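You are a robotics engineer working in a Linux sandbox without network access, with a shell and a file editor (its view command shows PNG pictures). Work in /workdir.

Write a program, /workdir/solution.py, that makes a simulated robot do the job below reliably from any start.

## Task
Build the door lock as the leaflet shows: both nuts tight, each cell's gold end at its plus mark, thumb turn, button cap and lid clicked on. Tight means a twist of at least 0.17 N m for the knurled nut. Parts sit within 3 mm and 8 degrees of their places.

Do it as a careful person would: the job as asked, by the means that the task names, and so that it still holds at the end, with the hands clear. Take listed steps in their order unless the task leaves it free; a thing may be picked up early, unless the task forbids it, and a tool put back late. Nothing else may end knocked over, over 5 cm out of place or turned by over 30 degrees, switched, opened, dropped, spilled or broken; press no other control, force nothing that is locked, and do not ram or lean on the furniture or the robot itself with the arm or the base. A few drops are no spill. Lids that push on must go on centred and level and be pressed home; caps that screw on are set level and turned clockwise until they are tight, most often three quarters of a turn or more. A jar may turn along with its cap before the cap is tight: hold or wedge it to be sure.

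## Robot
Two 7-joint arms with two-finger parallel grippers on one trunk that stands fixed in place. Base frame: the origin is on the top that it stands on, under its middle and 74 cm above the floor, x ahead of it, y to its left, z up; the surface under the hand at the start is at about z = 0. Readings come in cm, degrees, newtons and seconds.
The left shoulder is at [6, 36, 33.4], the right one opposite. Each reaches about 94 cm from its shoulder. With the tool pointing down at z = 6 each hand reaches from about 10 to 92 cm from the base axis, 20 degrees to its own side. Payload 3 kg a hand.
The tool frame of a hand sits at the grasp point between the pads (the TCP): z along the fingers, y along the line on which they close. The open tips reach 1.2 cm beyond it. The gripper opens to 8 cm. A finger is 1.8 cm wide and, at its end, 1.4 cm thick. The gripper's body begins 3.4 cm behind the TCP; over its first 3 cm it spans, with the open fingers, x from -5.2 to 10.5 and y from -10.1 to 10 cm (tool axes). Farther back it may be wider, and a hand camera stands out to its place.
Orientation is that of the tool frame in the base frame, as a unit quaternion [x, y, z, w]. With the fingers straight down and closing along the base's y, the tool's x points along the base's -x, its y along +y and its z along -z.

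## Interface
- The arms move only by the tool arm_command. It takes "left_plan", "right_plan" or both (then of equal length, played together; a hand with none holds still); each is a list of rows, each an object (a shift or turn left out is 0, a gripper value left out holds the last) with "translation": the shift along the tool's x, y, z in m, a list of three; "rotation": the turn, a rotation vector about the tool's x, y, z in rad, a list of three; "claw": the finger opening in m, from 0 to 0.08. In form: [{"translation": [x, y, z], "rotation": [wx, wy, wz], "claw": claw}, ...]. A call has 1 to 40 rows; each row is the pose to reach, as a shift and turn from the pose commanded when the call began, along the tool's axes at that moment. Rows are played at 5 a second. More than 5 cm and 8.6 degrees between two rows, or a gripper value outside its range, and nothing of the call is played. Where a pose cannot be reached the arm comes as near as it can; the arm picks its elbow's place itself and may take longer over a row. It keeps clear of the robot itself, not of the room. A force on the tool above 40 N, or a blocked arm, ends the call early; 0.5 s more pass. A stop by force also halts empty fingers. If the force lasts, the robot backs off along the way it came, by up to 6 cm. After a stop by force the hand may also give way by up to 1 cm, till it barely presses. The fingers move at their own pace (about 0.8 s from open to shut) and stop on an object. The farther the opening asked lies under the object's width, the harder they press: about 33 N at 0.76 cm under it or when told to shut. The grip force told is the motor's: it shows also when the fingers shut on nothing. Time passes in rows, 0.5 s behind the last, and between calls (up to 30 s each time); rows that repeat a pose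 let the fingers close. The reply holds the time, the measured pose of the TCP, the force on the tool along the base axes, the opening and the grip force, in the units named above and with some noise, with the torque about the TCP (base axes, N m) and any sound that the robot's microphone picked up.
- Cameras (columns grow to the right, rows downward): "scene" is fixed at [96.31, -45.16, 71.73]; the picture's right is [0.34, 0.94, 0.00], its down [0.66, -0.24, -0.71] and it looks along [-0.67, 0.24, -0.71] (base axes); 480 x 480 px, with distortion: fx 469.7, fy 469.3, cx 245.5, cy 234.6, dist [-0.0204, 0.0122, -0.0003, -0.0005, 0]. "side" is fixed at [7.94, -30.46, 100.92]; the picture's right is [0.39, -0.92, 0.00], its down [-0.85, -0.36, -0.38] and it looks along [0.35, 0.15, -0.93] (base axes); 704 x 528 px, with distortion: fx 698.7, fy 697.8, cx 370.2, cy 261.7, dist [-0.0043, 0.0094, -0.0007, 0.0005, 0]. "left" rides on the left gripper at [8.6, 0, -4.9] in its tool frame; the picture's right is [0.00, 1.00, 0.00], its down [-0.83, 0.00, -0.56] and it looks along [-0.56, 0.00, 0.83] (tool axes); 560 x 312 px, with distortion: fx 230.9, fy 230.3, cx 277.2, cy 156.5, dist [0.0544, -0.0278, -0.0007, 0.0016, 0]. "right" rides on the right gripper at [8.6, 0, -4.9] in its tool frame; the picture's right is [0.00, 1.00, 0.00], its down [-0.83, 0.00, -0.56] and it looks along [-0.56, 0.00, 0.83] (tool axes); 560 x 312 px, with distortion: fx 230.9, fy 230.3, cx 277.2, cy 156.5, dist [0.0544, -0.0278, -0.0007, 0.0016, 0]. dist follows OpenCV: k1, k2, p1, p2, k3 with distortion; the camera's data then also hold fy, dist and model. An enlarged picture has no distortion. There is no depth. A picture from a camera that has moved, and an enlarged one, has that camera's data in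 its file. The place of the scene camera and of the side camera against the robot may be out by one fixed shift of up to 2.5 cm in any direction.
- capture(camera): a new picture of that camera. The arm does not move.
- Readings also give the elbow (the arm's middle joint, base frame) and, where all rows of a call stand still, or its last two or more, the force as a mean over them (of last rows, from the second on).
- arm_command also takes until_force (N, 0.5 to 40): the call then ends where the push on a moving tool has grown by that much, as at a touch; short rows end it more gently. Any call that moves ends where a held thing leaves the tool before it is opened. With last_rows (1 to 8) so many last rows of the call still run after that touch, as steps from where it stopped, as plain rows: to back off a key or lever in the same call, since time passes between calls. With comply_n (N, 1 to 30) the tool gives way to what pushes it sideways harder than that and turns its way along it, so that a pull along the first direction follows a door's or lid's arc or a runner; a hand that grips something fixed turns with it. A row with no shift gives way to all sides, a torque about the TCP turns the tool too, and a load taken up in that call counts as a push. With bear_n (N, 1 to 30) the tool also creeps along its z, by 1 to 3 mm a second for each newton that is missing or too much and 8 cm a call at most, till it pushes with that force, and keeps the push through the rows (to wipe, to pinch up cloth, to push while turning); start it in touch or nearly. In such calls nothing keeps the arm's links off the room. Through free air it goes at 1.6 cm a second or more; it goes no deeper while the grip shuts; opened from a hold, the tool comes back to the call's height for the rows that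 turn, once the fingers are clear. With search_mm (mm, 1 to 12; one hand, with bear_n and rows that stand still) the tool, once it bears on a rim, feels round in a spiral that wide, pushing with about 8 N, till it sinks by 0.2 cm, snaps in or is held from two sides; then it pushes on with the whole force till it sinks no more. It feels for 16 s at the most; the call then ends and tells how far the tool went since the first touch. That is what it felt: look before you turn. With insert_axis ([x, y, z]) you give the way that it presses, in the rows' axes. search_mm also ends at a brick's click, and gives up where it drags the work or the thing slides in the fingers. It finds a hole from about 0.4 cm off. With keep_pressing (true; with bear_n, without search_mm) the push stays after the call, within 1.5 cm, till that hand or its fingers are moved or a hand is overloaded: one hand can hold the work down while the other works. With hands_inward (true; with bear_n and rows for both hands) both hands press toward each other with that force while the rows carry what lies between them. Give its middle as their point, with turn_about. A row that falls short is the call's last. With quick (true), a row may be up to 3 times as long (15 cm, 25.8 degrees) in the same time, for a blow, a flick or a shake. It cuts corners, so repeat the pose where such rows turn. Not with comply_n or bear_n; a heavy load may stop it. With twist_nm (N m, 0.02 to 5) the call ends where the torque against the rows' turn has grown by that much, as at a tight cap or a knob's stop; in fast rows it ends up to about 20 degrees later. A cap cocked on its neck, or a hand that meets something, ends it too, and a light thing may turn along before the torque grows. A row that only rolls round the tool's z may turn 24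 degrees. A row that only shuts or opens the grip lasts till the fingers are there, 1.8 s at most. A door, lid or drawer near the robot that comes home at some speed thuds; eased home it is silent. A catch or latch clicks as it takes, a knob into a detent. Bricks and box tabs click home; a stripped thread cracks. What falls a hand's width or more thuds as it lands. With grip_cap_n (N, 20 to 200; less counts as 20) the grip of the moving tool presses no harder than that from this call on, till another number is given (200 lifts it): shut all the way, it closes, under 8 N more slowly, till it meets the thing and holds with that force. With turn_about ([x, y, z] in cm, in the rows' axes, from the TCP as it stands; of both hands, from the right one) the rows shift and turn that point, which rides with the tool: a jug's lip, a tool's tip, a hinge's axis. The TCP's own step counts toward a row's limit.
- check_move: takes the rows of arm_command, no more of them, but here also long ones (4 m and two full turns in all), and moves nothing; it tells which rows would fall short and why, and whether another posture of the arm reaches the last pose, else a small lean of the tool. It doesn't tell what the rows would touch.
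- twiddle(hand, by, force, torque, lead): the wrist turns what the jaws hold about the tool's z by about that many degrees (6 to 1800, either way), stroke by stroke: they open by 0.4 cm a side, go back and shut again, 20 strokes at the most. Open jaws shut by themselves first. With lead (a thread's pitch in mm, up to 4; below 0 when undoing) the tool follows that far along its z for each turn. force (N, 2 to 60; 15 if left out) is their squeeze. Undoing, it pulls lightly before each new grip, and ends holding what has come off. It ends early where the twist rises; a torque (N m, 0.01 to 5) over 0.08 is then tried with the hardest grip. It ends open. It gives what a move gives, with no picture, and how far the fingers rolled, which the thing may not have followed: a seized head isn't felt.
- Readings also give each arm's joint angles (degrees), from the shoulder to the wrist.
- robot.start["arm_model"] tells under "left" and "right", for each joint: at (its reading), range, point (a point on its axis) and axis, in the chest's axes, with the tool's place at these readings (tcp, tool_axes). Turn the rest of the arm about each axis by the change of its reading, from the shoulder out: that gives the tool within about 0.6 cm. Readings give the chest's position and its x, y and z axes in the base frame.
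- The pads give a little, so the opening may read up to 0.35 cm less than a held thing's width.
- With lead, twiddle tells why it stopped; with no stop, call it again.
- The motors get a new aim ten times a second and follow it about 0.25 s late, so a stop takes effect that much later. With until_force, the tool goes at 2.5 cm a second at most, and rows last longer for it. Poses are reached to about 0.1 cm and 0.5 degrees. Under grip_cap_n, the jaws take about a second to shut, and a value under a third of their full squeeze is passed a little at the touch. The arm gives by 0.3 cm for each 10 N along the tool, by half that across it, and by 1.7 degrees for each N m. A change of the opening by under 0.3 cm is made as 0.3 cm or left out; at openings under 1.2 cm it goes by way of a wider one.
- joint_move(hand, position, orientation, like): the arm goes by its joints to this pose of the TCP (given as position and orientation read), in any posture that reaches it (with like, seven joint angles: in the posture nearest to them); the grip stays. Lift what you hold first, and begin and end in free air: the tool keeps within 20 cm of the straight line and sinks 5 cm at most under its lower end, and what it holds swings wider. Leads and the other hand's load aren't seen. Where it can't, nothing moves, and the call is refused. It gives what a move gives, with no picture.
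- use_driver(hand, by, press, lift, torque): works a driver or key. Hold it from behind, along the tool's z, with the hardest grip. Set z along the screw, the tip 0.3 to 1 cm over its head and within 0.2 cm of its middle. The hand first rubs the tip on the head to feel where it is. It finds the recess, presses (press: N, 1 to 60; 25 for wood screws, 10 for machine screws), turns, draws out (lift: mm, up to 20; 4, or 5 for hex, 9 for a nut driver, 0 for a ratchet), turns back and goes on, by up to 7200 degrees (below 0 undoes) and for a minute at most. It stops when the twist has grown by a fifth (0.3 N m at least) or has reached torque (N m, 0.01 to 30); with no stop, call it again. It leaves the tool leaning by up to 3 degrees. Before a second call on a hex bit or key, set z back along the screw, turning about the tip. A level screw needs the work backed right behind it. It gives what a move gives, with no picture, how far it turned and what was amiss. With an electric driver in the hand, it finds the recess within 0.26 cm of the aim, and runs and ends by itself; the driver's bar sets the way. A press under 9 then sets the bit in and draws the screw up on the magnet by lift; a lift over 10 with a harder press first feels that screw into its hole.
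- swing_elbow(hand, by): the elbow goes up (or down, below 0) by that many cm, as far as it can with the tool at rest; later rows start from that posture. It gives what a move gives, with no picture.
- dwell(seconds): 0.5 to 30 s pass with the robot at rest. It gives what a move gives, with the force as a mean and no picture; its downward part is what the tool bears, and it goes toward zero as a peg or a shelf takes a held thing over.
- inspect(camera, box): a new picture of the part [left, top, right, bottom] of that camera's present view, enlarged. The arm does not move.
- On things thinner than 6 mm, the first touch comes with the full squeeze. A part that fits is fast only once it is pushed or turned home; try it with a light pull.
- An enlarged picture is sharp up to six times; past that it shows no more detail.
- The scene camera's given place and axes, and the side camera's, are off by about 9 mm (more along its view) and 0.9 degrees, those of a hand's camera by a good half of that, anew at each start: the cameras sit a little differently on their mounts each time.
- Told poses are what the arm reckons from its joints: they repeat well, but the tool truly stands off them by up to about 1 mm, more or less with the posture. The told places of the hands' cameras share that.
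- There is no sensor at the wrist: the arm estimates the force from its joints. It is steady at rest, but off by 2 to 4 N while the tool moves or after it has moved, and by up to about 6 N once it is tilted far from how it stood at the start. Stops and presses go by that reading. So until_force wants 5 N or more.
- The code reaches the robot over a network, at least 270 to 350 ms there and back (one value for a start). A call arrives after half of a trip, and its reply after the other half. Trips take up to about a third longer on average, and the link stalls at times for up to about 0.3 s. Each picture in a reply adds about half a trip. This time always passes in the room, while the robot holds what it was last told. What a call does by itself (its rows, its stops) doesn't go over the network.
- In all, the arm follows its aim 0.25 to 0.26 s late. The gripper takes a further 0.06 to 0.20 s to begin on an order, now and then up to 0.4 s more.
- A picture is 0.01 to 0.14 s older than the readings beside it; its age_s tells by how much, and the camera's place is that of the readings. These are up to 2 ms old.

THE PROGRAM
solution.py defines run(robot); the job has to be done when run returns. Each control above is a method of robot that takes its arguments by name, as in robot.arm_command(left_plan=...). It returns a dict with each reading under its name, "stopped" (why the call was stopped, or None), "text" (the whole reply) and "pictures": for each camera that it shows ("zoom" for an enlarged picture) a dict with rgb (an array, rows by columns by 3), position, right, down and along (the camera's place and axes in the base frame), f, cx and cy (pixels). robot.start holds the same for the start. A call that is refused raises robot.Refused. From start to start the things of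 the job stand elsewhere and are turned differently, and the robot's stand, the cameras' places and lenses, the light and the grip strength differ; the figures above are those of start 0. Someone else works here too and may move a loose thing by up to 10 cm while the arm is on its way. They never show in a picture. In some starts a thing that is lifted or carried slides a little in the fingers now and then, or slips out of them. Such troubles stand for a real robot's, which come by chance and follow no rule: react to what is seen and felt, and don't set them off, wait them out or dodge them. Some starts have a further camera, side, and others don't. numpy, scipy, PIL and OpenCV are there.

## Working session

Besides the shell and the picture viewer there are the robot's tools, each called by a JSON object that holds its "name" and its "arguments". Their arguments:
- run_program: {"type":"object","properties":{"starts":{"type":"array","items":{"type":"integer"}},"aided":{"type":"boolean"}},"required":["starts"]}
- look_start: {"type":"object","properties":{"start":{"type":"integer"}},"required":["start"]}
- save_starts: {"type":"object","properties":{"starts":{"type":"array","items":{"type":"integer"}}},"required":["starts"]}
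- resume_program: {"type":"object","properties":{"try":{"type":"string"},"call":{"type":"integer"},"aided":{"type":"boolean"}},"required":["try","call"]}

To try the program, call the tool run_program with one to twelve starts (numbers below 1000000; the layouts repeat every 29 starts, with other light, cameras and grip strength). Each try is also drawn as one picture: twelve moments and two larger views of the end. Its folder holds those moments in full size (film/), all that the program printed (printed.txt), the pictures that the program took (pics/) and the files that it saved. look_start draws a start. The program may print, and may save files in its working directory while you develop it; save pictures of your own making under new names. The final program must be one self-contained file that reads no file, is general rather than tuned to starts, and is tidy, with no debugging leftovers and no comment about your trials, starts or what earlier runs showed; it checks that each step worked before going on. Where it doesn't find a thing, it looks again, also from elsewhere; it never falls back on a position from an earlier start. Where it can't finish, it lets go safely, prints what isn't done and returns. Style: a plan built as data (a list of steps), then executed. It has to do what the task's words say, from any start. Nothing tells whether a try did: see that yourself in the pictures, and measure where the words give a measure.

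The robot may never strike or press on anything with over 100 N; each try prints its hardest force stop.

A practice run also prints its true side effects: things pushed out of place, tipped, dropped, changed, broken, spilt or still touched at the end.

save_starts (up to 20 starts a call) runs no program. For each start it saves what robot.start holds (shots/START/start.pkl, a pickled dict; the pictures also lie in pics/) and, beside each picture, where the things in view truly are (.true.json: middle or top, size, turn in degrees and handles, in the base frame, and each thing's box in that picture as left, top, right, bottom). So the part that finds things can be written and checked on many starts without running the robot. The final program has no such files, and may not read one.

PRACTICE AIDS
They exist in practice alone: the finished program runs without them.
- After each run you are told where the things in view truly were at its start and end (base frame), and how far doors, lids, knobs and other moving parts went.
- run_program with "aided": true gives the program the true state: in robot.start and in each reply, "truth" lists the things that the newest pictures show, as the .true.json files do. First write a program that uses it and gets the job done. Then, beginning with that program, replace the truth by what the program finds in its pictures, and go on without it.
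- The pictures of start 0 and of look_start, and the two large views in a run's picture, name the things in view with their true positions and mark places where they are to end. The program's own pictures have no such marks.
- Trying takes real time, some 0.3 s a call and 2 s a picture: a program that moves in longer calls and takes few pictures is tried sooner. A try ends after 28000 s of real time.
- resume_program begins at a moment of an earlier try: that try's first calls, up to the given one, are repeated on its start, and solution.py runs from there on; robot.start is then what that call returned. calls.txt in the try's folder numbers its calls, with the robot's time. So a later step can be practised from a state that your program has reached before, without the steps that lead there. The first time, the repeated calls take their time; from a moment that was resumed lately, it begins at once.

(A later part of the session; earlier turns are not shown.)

```bash
cd /workdir && ls && wc -l src/* && ls runs | tail -20
```

```text
bad0.pkl
bad1.pkl
bad2.pkl
build.py
colours.py
dev.py
disc0.pkl
disc1.pkl
e1.py
e2.py
e3.py
e4.py
ed.py
exp
fh0.pkl
fh1.pkl
fh2.pkl
fitparts.py
fitplate.py
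fitplate2.py
fitplate3.py
grab.py
lay.py
lib.py
m9.pkl
mkresume.py
mkset.py
mkset2.py
montage.py
o1.txt
o2.txt
ortho.py
p1.py
p2.py
p3.py
p4.py
pics
plate0.pkl
plate_cam.pkl
plate_tool.pkl
plates.pkl
probe_rows.pkl
runs
shots
show.py
showplan.sh
smoke.py
solution.py
spots.pkl
src
src_v1
src_v2
src_v3
src_v4
src_v5
src_v6
src_v7
start0
summ.py
t_a.py
t_align.py
t_align2.py
t_an.py
t_an2.py
t_an3.py
t_an4.py
t_an5.py
t_arm.py
t_arm2.py
t_b2.py
t_bad.py
t_base.py
t_bias.py
t_cal.py
t_cal2.py
t_col.py
t_cover.py
t_disc.py
t_disc2.py
t_disc3.py
t_epi.py
t_err.py
t_ex.py
t_fh.py
t_fing.py
t_fing2.py
t_fit.py
t_hist.py
t_host.py
t_host2.py
t_id.py
t_leaf.py
t_leaf2.py
t_loc.py
t_met.py
t_mount.py
t_one.py
t_p4.py
t_p5.py
t_p6.py
t_park.py
t_plan.py
t_plan2.py
t_plan3.py
t_plates.py
t_probe.py
t_probe2.py
t_probe3.py
t_rack.py
t_rec.py
t_ref.py
t_rel.py
t_right.py
t_scale.py
t_scale2.py
t_spot.py
t_spot2.py
t_spread.py
t_tip.py
t_why.py
t_x.py
t_y.py
trace.txt
truth.py
view
xlib.py
   239 src/a_geom.py
   137 src/b_arm.py
   317 src/c_motion.py
   255 src/d_shapes.py
   425 src/e_vision.py
    95 src/f_bench.py
   354 src/g_carry.py
   272 src/h_look.py
    51 src/i_steps.py
   444 src/j_work.py
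  2589 total
040_start57
040_start58
040_start59
040_start60
040_start61
040_start62
040_start63
041_start55
041_start57
041_start60
041_start64
041_start65
041_start66
041_start67
041_start68
041_start69
041_start70
041_start71
041_start72
042_start70
```

View /workdir/runs/042_start70/scene1.png

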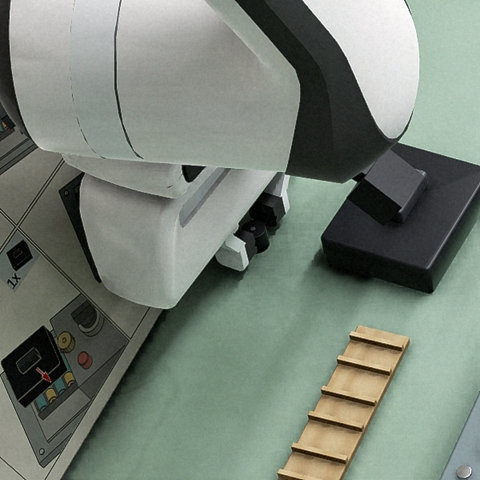

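View /workdir/runs/042_start70/side1.png

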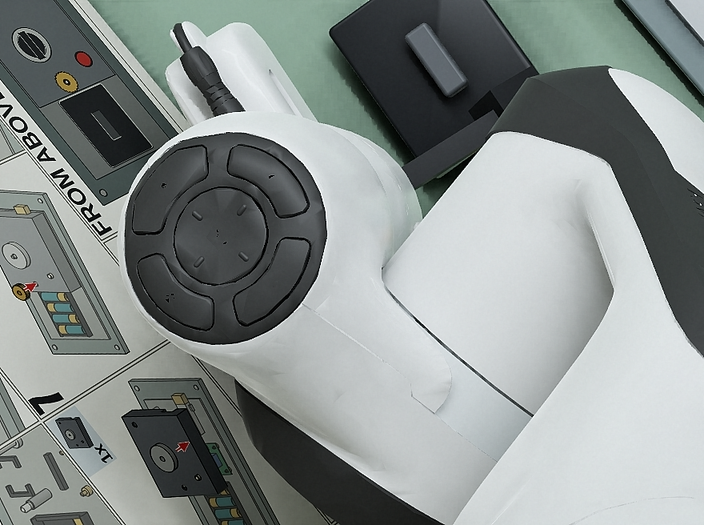

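```bash
cd /workdir && cat src/f_bench.py && cat exp/spike.py && cat runs/042_start70/printed.txt | head -50
```

```text
# ---------------------------------------------------------------- what lies where

@dataclass(eq=False)
class Thing:
    """A thing at its level pose. One that has `strayed` from where it first lay may lie in any way."""
    kind: Kind
    at: np.ndarray
    fitted: bool = False
    strayed: bool = False

    @property
    def fallen(self):
        return self.kind is not self.kind.part

    @property
    def perched(self):
        """Whether it rests on or against another thing, in a way of its own."""
        return self.kind not in self.kind.part.lies

    @property
    def solids(self):
        return placed(self.kind.solids, self.at)

    @property
    def points(self):
        return apply(self.at, self.kind.points)

    @property
    def middle(self):
        return apply(self.at, self.kind.middle)

    @property
    def xy(self):
        return self.at[:2, 3]

    def surround(self, margin):
        """Points that enclose all that the thing may take up, and a margin."""
        points = np.vstack([apply(self.at @ doubt, self.kind.points) for doubt in self.kind.doubts])
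        return (points[:, None] + circle(0, 0, 0, margin, 4)).reshape(-1, 3)


class Bench:
    """The things on the table, as last seen, the places from which things have gone, and points on what is `fixed`."""

    def __init__(self, things=()):
        self.things, self.gaps, self.fixed = list(things), [], np.zeros((0, 3))

    def forget(self, thing):
        self.things.remove(thing)
        self.gaps.append(thing.xy)

    def first(self, kind):
        return next((t for t in self.things if t.kind is kind), None)

    def loose(self, kind):
        return [t for t in self.things if t.kind.part is kind and not t.fitted]

    def lacks(self, kind):
        return PARTS.get(kind, 1) - sum(t.kind.part is kind for t in self.things)

    def has_room(self, thing):
        """Whether a thing could lie there without being inside another; a cell may lie on the rack."""
        top = apply(thing.at, np.vstack(list(probes(thing.kind)[0].values()))) * [1, 1, 0]
        others = [t for t in self.near(thing.xy, thing.kind.radius, [thing]) if {t.kind, thing.kind} != {CELL, RACK}]
        return not others or blocked(np.array([*thing.xy, 999]), top, [s for t in others for s in t.solids]).mean() < 0.2

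    def clearance(self, thing):
        """The gap between a thing and the others, as seen from above."""
        return cdist(thing.points[:, :2], self.skin(thing.xy, thing.kind.radius + 3, [thing])[:, :2]).min(initial=3)

    def ground(self, thing):
        """The height at which a loose thing lies: on the table, or a cell on the rack."""
        rack = self.first(RACK)
        on_rack = rack and thing.kind is CELL and np.all(np.abs(apply(inv(rack.at), thing.at[:3, 3])[:2]) < (7.4, 1.2))
        return 0.5 if on_rack else 0.0

    def stray(self, kind, at):
        """The thing that is seen at this pose: one that lies level on the table, or else one that is perched."""
        level = Thing(kind, pose(at[:3, 3], yaw_of(at)), strayed=True)
        if tilt_of(at) < 7 and abs(at[2, 3] - self.ground(level)) < 0.35:
            return level
        perched = kind.part.perched(at @ kind.rest)
        return Thing(perched, at @ kind.rest @ inv(perched.rest), strayed=True)

    def near(self, xy, reach, without=()):
        return [t for t in self.things if t not in without and norm(t.xy - xy[:2]) < reach + t.kind.radius]

    def solids(self, xy, reach, without=()):
        return [s for t in self.near(xy, reach, without) for s in t.solids]

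    def skin(self, xy, reach, without=()):
        fixed = self.fixed[norm(self.fixed[:, :2] - xy[:2]) < reach]
        return np.vstack([fixed, *(apply(t.at, t.kind.skin) for t in self.near(xy, reach, without))])

def run(robot):
    def show(r): print(r['stopped'], r['left_position'], r['left_force'], r['left_ft_torque'], r['left_gripper_width'], r['left_grip_force'], r.get('heard'))
    show(robot.start); r=robot.dwell(seconds=0.5); show(r)
    for cam in ('scene','side'):
        try: d=robot.capture(camera=cam)['pictures'][cam]
        except Exception as e: print(cam,e); continue
        p=Picture(d); u,v=p.project(np.array(r['left_position'])+[0,0,3]); cv2.imwrite(f'{cam}0.png',p.rgb[...,::-1])
        cv2.imwrite(f'{cam}1.png',robot.inspect(camera=cam,box=[int(u-60),int(v-60),int(u+60),int(v+60)])['pictures']['zoom']['rgb'][...,::-1])
    r=robot.arm_command(left_plan=[{'claw':0.0}]); show(r); print(r['text'][-600:])
    show(robot.dwell(seconds=0.5))
None [47.75, 0.25, 1.85] [2.0, -2.3, 1.5] [0.4, 0.26, 0.18] 2.11 0.1 None
None [47.74, 0.24, 1.87] [2.0, -2.3, 1.4] [0.39, 0.26, 0.18] 2.11 0.1 None
stopped in row 1 (left hand): the force on the tool passed its limit at 135 N (the readings are from after the stop); the commanded pose is now the measured one [47.74, 0.22, 1.93] [1.8, -0.4, 1.2] [0.19, 0.15, 0.07] 1.21 29.8 None
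5, -0.4, 1.1]
right_mean force: [-0.32, -0.81, 2.31]
right_ft_torque: [0.13, -0.12, 0.17]
right_gripper_width: 5.93
right_grip_force: 0.1
right_joint angles: [-121.2, -20.1, 0.8, 85.1, 0.4, 114.9, -0.2]
right_elbow: [7.71, -33.4, 65.89]
left joints allow a turn about the tool's z of: [330.0, -80.0]
chest position: [-0.01, -0.01, 33.39]
chest axes: [[1.0, 0.0, 0.0], [0.0, 1.0, 0.0], [0.0, 0.0, 1.0]]
stops so far: 1, the hardest at 135 N
stopped in row 1 (left hand): the force on the tool passed its limit at 135 N (the readings are from after the stop); the commanded pose is now the measured one
None [47.74, 0.22, 1.93] [1.6, -0.2, 0.5] [0.19, 0.13, 0.06] 1.21 30.2 None
```

```bash
cd /workdir && cat src/g_carry.py
```

```text
# ---------------------------------------------------------------- choosing hand, grip and posture

@dataclass
class Reach:
    """How a hand comes down to a part that stands, or is to stand, at `part`, and how far it can roll there."""
    cost: float
    part: np.ndarray
    above: np.ndarray = None
    opening: float = 0.0
    roll: float = 0.0


@dataclass(eq=False)
class Carry:
    """One way to take a thing up and set it down. `hold` is the tool's pose in the thing's frame.

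    A hand that cannot come right over the thing comes down `side` off it, and a closing finger sweeps the thing in.
    With a `push`, the shut fingertips only shove the thing by that much.
    """
    cost: float
    hand: str
    thing: Thing
    hold: np.ndarray
    width: float
    take: Reach
    side: float = 0.0
    put: Reach = None
    push: np.ndarray = None
    direct: bool = False
    fast: bool = False
    rounds: int = 0
    clicks: int = 0
    turned: float = 0.0


def raised(T, height):
    """The tool drawn back to this height, along its own axis unless that is too flat."""
    back = -T[:3, 2]
    way = np.r_[back[:2] / max(back[2], norm(back[:2])), 1]
    return shift(*way * (height - T[2, 3])) @ T


def lowest(tool, boxes):
    return tool[2, 3] + np.minimum(boxes[:, 0] * tool[2, :3], boxes[:, 1] * tool[2, :3]).sum(1).min()


def hand_gap(tool, boxes, points):
    """The least gap between the hand's boxes and the points or the table."""
    local = apply(inv(tool), points)
    local = local[(np.abs(local) < 13).all(1)]
    out = np.maximum(boxes[:, None, 0] - local, local - boxes[:, None, 1])
    return min((norm(out.clip(0)) + out.max(-1).clip(None, 0)).min(initial=9), 3 * lowest(tool, boxes))


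def holding(grip, yaw, lean=0.0, back=0.0):
    """The tool's pose in the frame of a thing on the table: leant, set back, and raised till the tips clear the table."""
    tool = pose(grip.centre, yaw) @ shift(back) @ POINTING_DOWN @ turn(y=lean) @ shift(z=grip.depth - TIP)
    return shift(z=max(0, 0.22 - lowest(tool, hand_boxes(grip.width + 1.8)[3:]))) @ tool


@cache
def holds(kind, grip, lean, back):
    """The tool's poses for a grip and slant in which the pads still meet the full width, and the hand meets nothing else."""
    def span(tool):
        x, y, z = apply(inv(tool), kind.skin).T
        between_pads = y[(np.abs(x) < 0.8) & (z < TIP - 0.2)]
        return np.ptp(between_pads) if len(between_pads) else 0

    found = []
    for yaw in (yaw for yaw in grip.yaws if yaw < kind.period):
        tools = (shift(z=up) @ holding(grip, yaw, lean, back) for up in np.arange(0, 0.8, 0.1))
        tool = next((tool for tool in tools if hand_gap(tool, hand_boxes(grip.width + 0.7), kind.skin) > 0.1), None)
        if tool is not None and span(tool) > max(span(holding(grip, yaw)) - 0.05, grip.width - 0.4):
            found.append(tool)
    return found


# Ways to come at a thing, the plainest first: lean, set back, and the share of the spare opening that is swept.
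SLANTS = ((0, 0, 0), (15, 0, 0), (0, 0.45, 0), (15, 0.45, 0), (25, 0, 0), (25, 0.6, 0), (35, 0, 0), (35, 0.5, 0), (25, 1.2, 0),
          (45, 0, 0), (45, 0.5, 0), (0, 0, 1), (15, 0, 1), (25, 0, 1), (53, 0, 0), (53, 0.5, 0), (35, 0, 1), (45, 0, 1))
TIPPING_SLANTS = ((0, 0, 0), *((lean, back * np.sign(lean), 0) for lean in (-32, -24, -15, 15, 30, 40) for back in (0, -0.4)))


def either_way(lean, back, sweep):
    return sorted({(way * lean, way * back, side) for way in (1, -1) for side in (sweep, -sweep)})


def best_by_hand(carries, count):
    """So many of the best Carries of each hand, the best first."""
    ranked = sorted(carries, key=lambda carry: carry.cost)
    return [carry for k, carry in enumerate(ranked) if sum(other.hand == carry.hand for other in ranked[:k]) < count]


def tipped(kind, hold, width):
    """The cost of the best pose over the origin in which to let a fallen thing go so that it comes upright, and that pose."""
    options = []
    for lean in range(-32, 65, 4):
        tool = tool_at((0, 0, 0), 0, lean)
        at = tool @ inv(hold)
        bottom = apply(at, kind.points)[:, 2].min()
        height = max(-bottom, 0.3 - lowest(tool, hand_boxes(width + 1)))
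        weight = apply(at, kind.middle)[2] + height
        fall = 4 * (bottom + height) + 2 * weight + 4 * max(0, weight - 1.7)
        options.append((tilt_of(at @ kind.rest) / 3 + fall + abs(lean) / 20, shift(*-at[:2, 3], height) @ at))
    return min(options, key=lambda option: option[0])


@cache
def tipping_ways(kind):
    """The grips and slants that let a fallen kind be tipped about as well as can be, and the cost that they keep under."""
    costs = [(tipped(kind, hold, grip.width)[0], grip, slant)
             for grip, slant in itertools.product(kind.grips, TIPPING_SLANTS) for hold in holds(kind, grip, *slant[:2])]
    limit = max(14, 2 + min((cost for cost, *_ in costs), default=0))
    return list(dict.fromkeys((grip, slant) for cost, grip, slant in costs if cost < limit)), limit


class Planner:
    """Finds Carries. `failed` holds the hands and tool poses that have not worked, each with a cost for trying it again."""

    def __init__(self, room, bench):
        self.room, self.bench = room, bench
        self.failed = []

    def shun(self, carry, cost):
        """Makes later plans differ from one that did not work."""
        self.failed.append((carry.hand, carry.take.part @ carry.hold @ shift(y=carry.side), cost))
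        if carry.put:
            self.failed.append((carry.hand, carry.put.part @ carry.hold, 4))

    def reluctance(self, hand, tool):
        return sum(cost for other, T, cost in self.failed
                   if other == hand and norm(untwist(inv(T) @ tool) * [8, 8, 8, 1, 1, 1]) < 25)

    def descent(self, hand, tool, height):
        """The cost of the best way straight down to a tool pose, and the postures at its start and end."""
        best = np.inf, None, None
        if len(self.room.choices(hand, tool)[0]):
            choices, costs = self.room.choices(hand, raised(tool, height))
            for q, cost in zip(choices[:18:3], costs[:18:3]):
                if cost < best[0] - 1:
                    way = follow(hand, q, tool, 3)
                    best = min(best, (self.room.strain(hand, way).max(), q, way[-1]), key=lambda option: option[0])
        return best

    def free_roll(self, hand, q, tool, boxes, points):
        """How far the hand can roll on from a posture, in steps of ROUND."""
        angles = np.arange(0, 151, ROUND)
        strains = self.room.strain(hand, q + np.outer(angles, np.eye(7)[6]))
        free = [strain < np.inf and hand_gap(tool @ turn(z=a), boxes, points) > 0.1 for a, strain in zip(angles, strains)]
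        return ROUND * ((free + [False]).index(False) - 1)

    def reach(self, hand, thing, at, hold, width, spares, sink=0.0, side=0.0):
        """The best Reach to a thing at a pose, among the turns in which the thing looks the same.

        A thing that is to `sink` on a thread needs room for the hand to roll, down to that depth.
        """
        points = self.bench.skin(at[:3, 3], 12 + abs(side), [thing])
        swept, hold = apply(hold @ shift(y=side) @ inv(hold), thing.kind.skin), hold @ shift(y=side)
        best = Reach(np.inf, at)
        for yaw in np.arange(0, 360, thing.kind.period if tilt_of(at) < 3 else 360):
            part = at @ pose(yaw=yaw)
            if side and cdist(apply(part, swept[::3]), points).min(initial=1) < 0.3:
                continue
            gaps = [hand_gap(part @ hold, hand_boxes(width + spare, width), points) for spare in spares]
            spare, gap = next(((s, g) for s, g in zip(spares, gaps) if g > 0.4), (spares[-1], gaps[-1]))
            crowding = 0.6 / gap + (spare < spares[0]) if gap > 0.03 else np.inf
            crowding += self.reluctance(hand, part @ hold)
            if crowding + 2 < best.cost:
                (cost, above, down), roll = self.descent(hand, part @ hold, thing.kind.lift + 2 * abs((part @ hold)[2, 0])), 0
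                if sink and cost + crowding < best.cost:
                    roll = self.free_roll(hand, down, shift(z=-sink) @ part @ hold, hand_boxes(width + spare), points)
                    cost += 500 / roll - 3 if roll > 40 else np.inf
                if cost + crowding < best.cost:
                    best = Reach(cost + crowding, part, above, width + spare, roll)
        return best

    def takes(self, thing, at, grips, slants, hands=HANDS):
        """Every way to take a thing up from a pose, as Carry with no place to go."""
        found = []
        for grip, (lean, back, sweep), hand in itertools.product(grips, slants, hands):
            side = sweep * (3.5 - grip.width / 2)
            for hold in holds(thing.kind, grip, lean, back):
                take = self.reach(hand, thing, at, hold, grip.width, (8 - grip.width,) if side else (1.8, 1.2, 0.7), side=side)
                if take.cost < np.inf:
                    extra = abs(lean) / 8 + 2 * abs(back) + abs(side) + 2 * (grip is not thing.kind.grips[0])
                    found.append(Carry(take.cost + extra, hand, thing, hold, grip.width, take, side))
        return sorted(found, key=lambda carry: carry.cost)

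    def deliver(self, takes, goal, sink=0.0):
        """The best of these ways to take a thing that also sets it down at the goal."""
        best = None
        for take in takes:
            if best is None or take.cost + 2 < best.cost:
                put = self.reach(take.hand, take.thing, goal, take.hold, take.width, (0.9, 0.5), sink)
                if take.cost + put.cost < (np.inf if best is None else best.cost):
                    best = replace(take, cost=take.cost + put.cost, put=put)
        return best

    def fitting(self, step, seat):
        """The hands, grips and slants with which a part can be brought to its seat; the hand leans only where it must."""
        thing = Thing(step.kind, seat)
        for leans in [(0,)] if step.finish else [(0,), (15, -15)]:
            ways = [(hand, grip, (lean, 0, 0)) for hand in HANDS for grip in thing.kind.grips for lean in leans if grip.fits
                    and any(self.reach(hand, thing, seat, hold, grip.width, (0.5,), step.sink).cost < np.inf
                            for hold in holds(thing.kind, grip, lean, 0))]
            if ways:
                return ways
        return []

    def direct(self, step, thing, at, seat, ways):
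        """A Carry from a pose straight to the seat."""
        takes = [take for hand, grip, slant in ways for take in self.takes(thing, at, [grip], [slant], [hand])]
        carry = self.deliver(sorted(takes, key=lambda carry: carry.cost), seat, step.sink)
        return carry and replace(carry, direct=True)

    def shut_in(self, step, earlier):
        """The loose parts for a step that no hand could take with ease once the earlier steps are done."""
        base = self.bench.first(BASE)
        grown = Planner(self.room, Bench([base, *(Thing(done.kind, base.at @ done.seat) for done in earlier)]))
        return [thing for thing in self.bench.loose(step.kind) if not thing.fallen
                and not any(grown.takes(thing, thing.at, thing.kind.grips, either_way(*slant)) for slant in SLANTS[:4])]

    def free_spots(self, thing, margin=2):
        """Clear places on the table near the base, the best for both hands first."""
        base = self.bench.first(BASE).at
        spots = apply(base, list(itertools.product(range(-42, 43, 3), range(-15, 19, 3), [0])))
        others = self.bench.skin(base[:3, 3], 70, [thing])
        clear = np.minimum(cdist(spots[:, :2], others[::3, :2]).min(1), spots[:, 0] - 18) - thing.kind.radius
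        awkward = sum(np.abs(norm((spots - s)[:, :2]) - 50) for s in SHOULDER.values()) / 6 - np.minimum(clear, 6)
        chosen = []
        for k in np.argsort(awkward):
            if clear[k] > margin and all(norm(spots[k] - spot) > 7 for spot in chosen):
                chosen.append(spots[k])
        return chosen

    def relay(self, thing, onward):
        """A Carry to a free place from which the thing can be taken further; `onward` gives a Carry from a pose, if any."""
        found, turned = [], yaw_of(self.bench.first(BASE).at)
        for slant in SLANTS:
            found += self.takes(thing, thing.at, thing.kind.grips, either_way(*slant))
            takes, best = best_by_hand(found, 4), None
            if takes and takes[0].cost > 11 + slant[0] / 5 and slant != SLANTS[-1]:
                continue
            for count, spot in enumerate(self.free_spots(thing)[:12] if takes else []):
                for there in (pose(spot, turned + yaw) for yaw in np.arange(0, thing.kind.period, 45)):
                    first = self.deliver(takes, there)
                    if first and (best is None or first.cost + 6 < best.cost):
                        second = onward(there)
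                        if second and (best is None or first.cost + second.take.cost < best.cost):
                            best = replace(first, cost=first.cost + second.take.cost)
                if best and best.cost < 16 + 3 * count:
                    break
            if best:
                return best
            found = [take for take in found if take not in takes]
        return None

    def tipping(self, thing, at):
        """The ways to take a fallen thing from a pose so that it can be tipped well, each with its pose for letting go."""
        ways, limit = tipping_ways(thing.kind)
        options = [(take, *tipped(thing.kind, take.hold, take.width))
                   for grip, slant in ways for take in self.takes(thing, at, [grip], [slant])]
        return [(take, over) for take, cost, over in sorted(options, key=lambda option: option[0].cost / 3 + option[1])
                if cost < limit]

    def righting(self, thing):
        """A Carry to a free place that turns a fallen thing as far toward upright as the table lets the hand lean."""
        spots = self.free_spots(thing, 5)[:8] or self.free_spots(thing)[:8]
        for take, over in self.tipping(thing, thing.at)[:12]:
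            carries = list(filter(None, (self.deliver([take], pose(spot, yaw) @ over)
                                         for spot in spots for yaw in range(0, 360, 45))))
            if carries:
                return min(carries, key=lambda carry: carry.cost)
        return None

    def clearing(self, thing):
        """A Carry that takes a thing from an awkward place to a free one, by any grip that holds it."""
        takes = []
        for slant in SLANTS:
            takes += self.takes(thing, thing.at, thing.kind.grips, either_way(*slant))
            if any(take.cost < 13 + slant[0] / 5 for take in takes) or slant == SLANTS[-1]:
                carry = next(filter(None, map(self.aside, best_by_hand(takes, 2))), None)
                if carry:
                    return carry
        return None

    def aside(self, carry):
        """The same Carry, to a free place on the table."""
        thing = carry.thing
        places = (pose(spot, yaw) for margin in (2, 0.5) for spot in self.free_spots(thing, margin)
                  for yaw in np.arange(0, thing.kind.period, 90))
        return next(filter(None, (self.deliver([carry], place) for place in places)), None)

    def pushes(self, thing, way):
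        """The pushes (cost, tool's pose, shift) with which the shut fingertips can move a thing at this angle to the base's x."""
        skin, boxes = apply(thing.at, thing.kind.skin), hand_boxes(0)
        solids = [*self.bench.solids(thing.xy, thing.kind.radius + 3, [thing]), *self.room.tall]
        points = self.bench.skin(thing.xy, thing.kind.radius + 14, [thing])
        ahead = pose((*thing.middle[:2], 0), yaw_of(self.bench.first(BASE).at) + way)
        forward, (x, y, z) = ahead[:3, 0], apply(inv(ahead), skin).T
        jam = sum(np.mean(depth_in(skin + distance * forward + [0, 0, 0.1], solids) > 0.1) for distance in (0.5, 1, 2))
        high = np.vstack([points, *(solid.skin(1) for solid in self.room.tall)])
        hemmed = np.max(high[:, 2] / 2 - norm((high - thing.middle - 3 * forward)[:, :2]), initial=-3)
        for across, lean, side, depth in itertools.product(range(0, 360, 90), (0, -27, 40), 0.8 * np.arange(-2, 3), (0.9, 0.45)):
            behind = x[(z > z.max() - depth) & (np.abs(y - side) < 1.2)].min(initial=9) - (1.6 if across % 180 else 1.1)
            tool = ahead @ tool_at((behind, side, max(z.max() - depth, 0.25 + abs(lean) / 65)), across, lean) @ shift(z=-TIP)
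            if behind < 0 and hand_gap(tool, boxes, skin) > 0:
                touches = (k for k in np.arange(0, 3.1, 0.5) if hand_gap(shift(*k * forward) @ tool, boxes, points) < 0.05)
                length = next(touches, 3.5) - 0.5
                if length > 0.8:
                    yield 60 * jam + 3 * (hemmed + 3 - length + abs(side) - depth) + abs(lean) / 8, tool, length * forward

    def nudging(self, thing):
        """A push with the shut fingertips that moves a thing which is hard to take toward free room."""
        best = None
        for cost, tool, push in sorted((option for way in range(0, 360, 30) for option in self.pushes(thing, way)),
                                       key=lambda option: option[0]):
            for hand in HANDS if best is None or cost + 3 < best.cost else ():
                strain, above, _ = self.descent(hand, tool, thing.kind.lift)
                take = Reach(strain + self.reluctance(hand, tool), thing.at, above)
                if cost + take.cost < (np.inf if best is None else best.cost):
                    best = Carry(cost + take.cost, hand, thing, inv(thing.at) @ tool, 0.0, take, push=push)
        return best

    def carries(self, step, things, early):
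        """The Carries, or None, that bring one of these things nearer to being fitted, the most direct first.

        A thing is not brought to its seat if it is too `early`.
        """
        seat = self.bench.first(BASE).at @ step.seat @ shift(z=step.stop)
        ways = self.fitting(step, seat)
        direct = (self.direct(step, thing, thing.at, seat, ways) for thing in things if not (early or thing.fallen))
        yield min(filter(None, direct), key=lambda carry: carry.cost, default=None)
        for thing in sorted(things, key=lambda thing: thing.fallen):
            if not thing.fallen:
                yield self.relay(thing, lambda there: self.direct(step, thing, there, seat, ways))
            elif not thing.perched:
                yield self.righting(thing)
                yield self.relay(thing, lambda there: next((take for take, _ in self.tipping(thing, there)), None))
            if thing.fallen:
                yield self.clearing(thing)

    def best(self, step, things, early=False):
        """The most direct Carry that has a fair chance, daring more where there is none; else a nudge or the least bad."""
        found = []
        for self.room.daring in (0.0, 0.8, 1.6) if things else ():
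            for carry in filter(None, self.carries(step, things, early)):
                if carry.take.cost < 25:
                    return carry
                found.append(carry)
        found += filter(None, (self.nudging(thing) for thing in things if not early))
        return min(found, key=lambda carry: carry.take.cost + 20 * (carry.push is not None), default=None)
```

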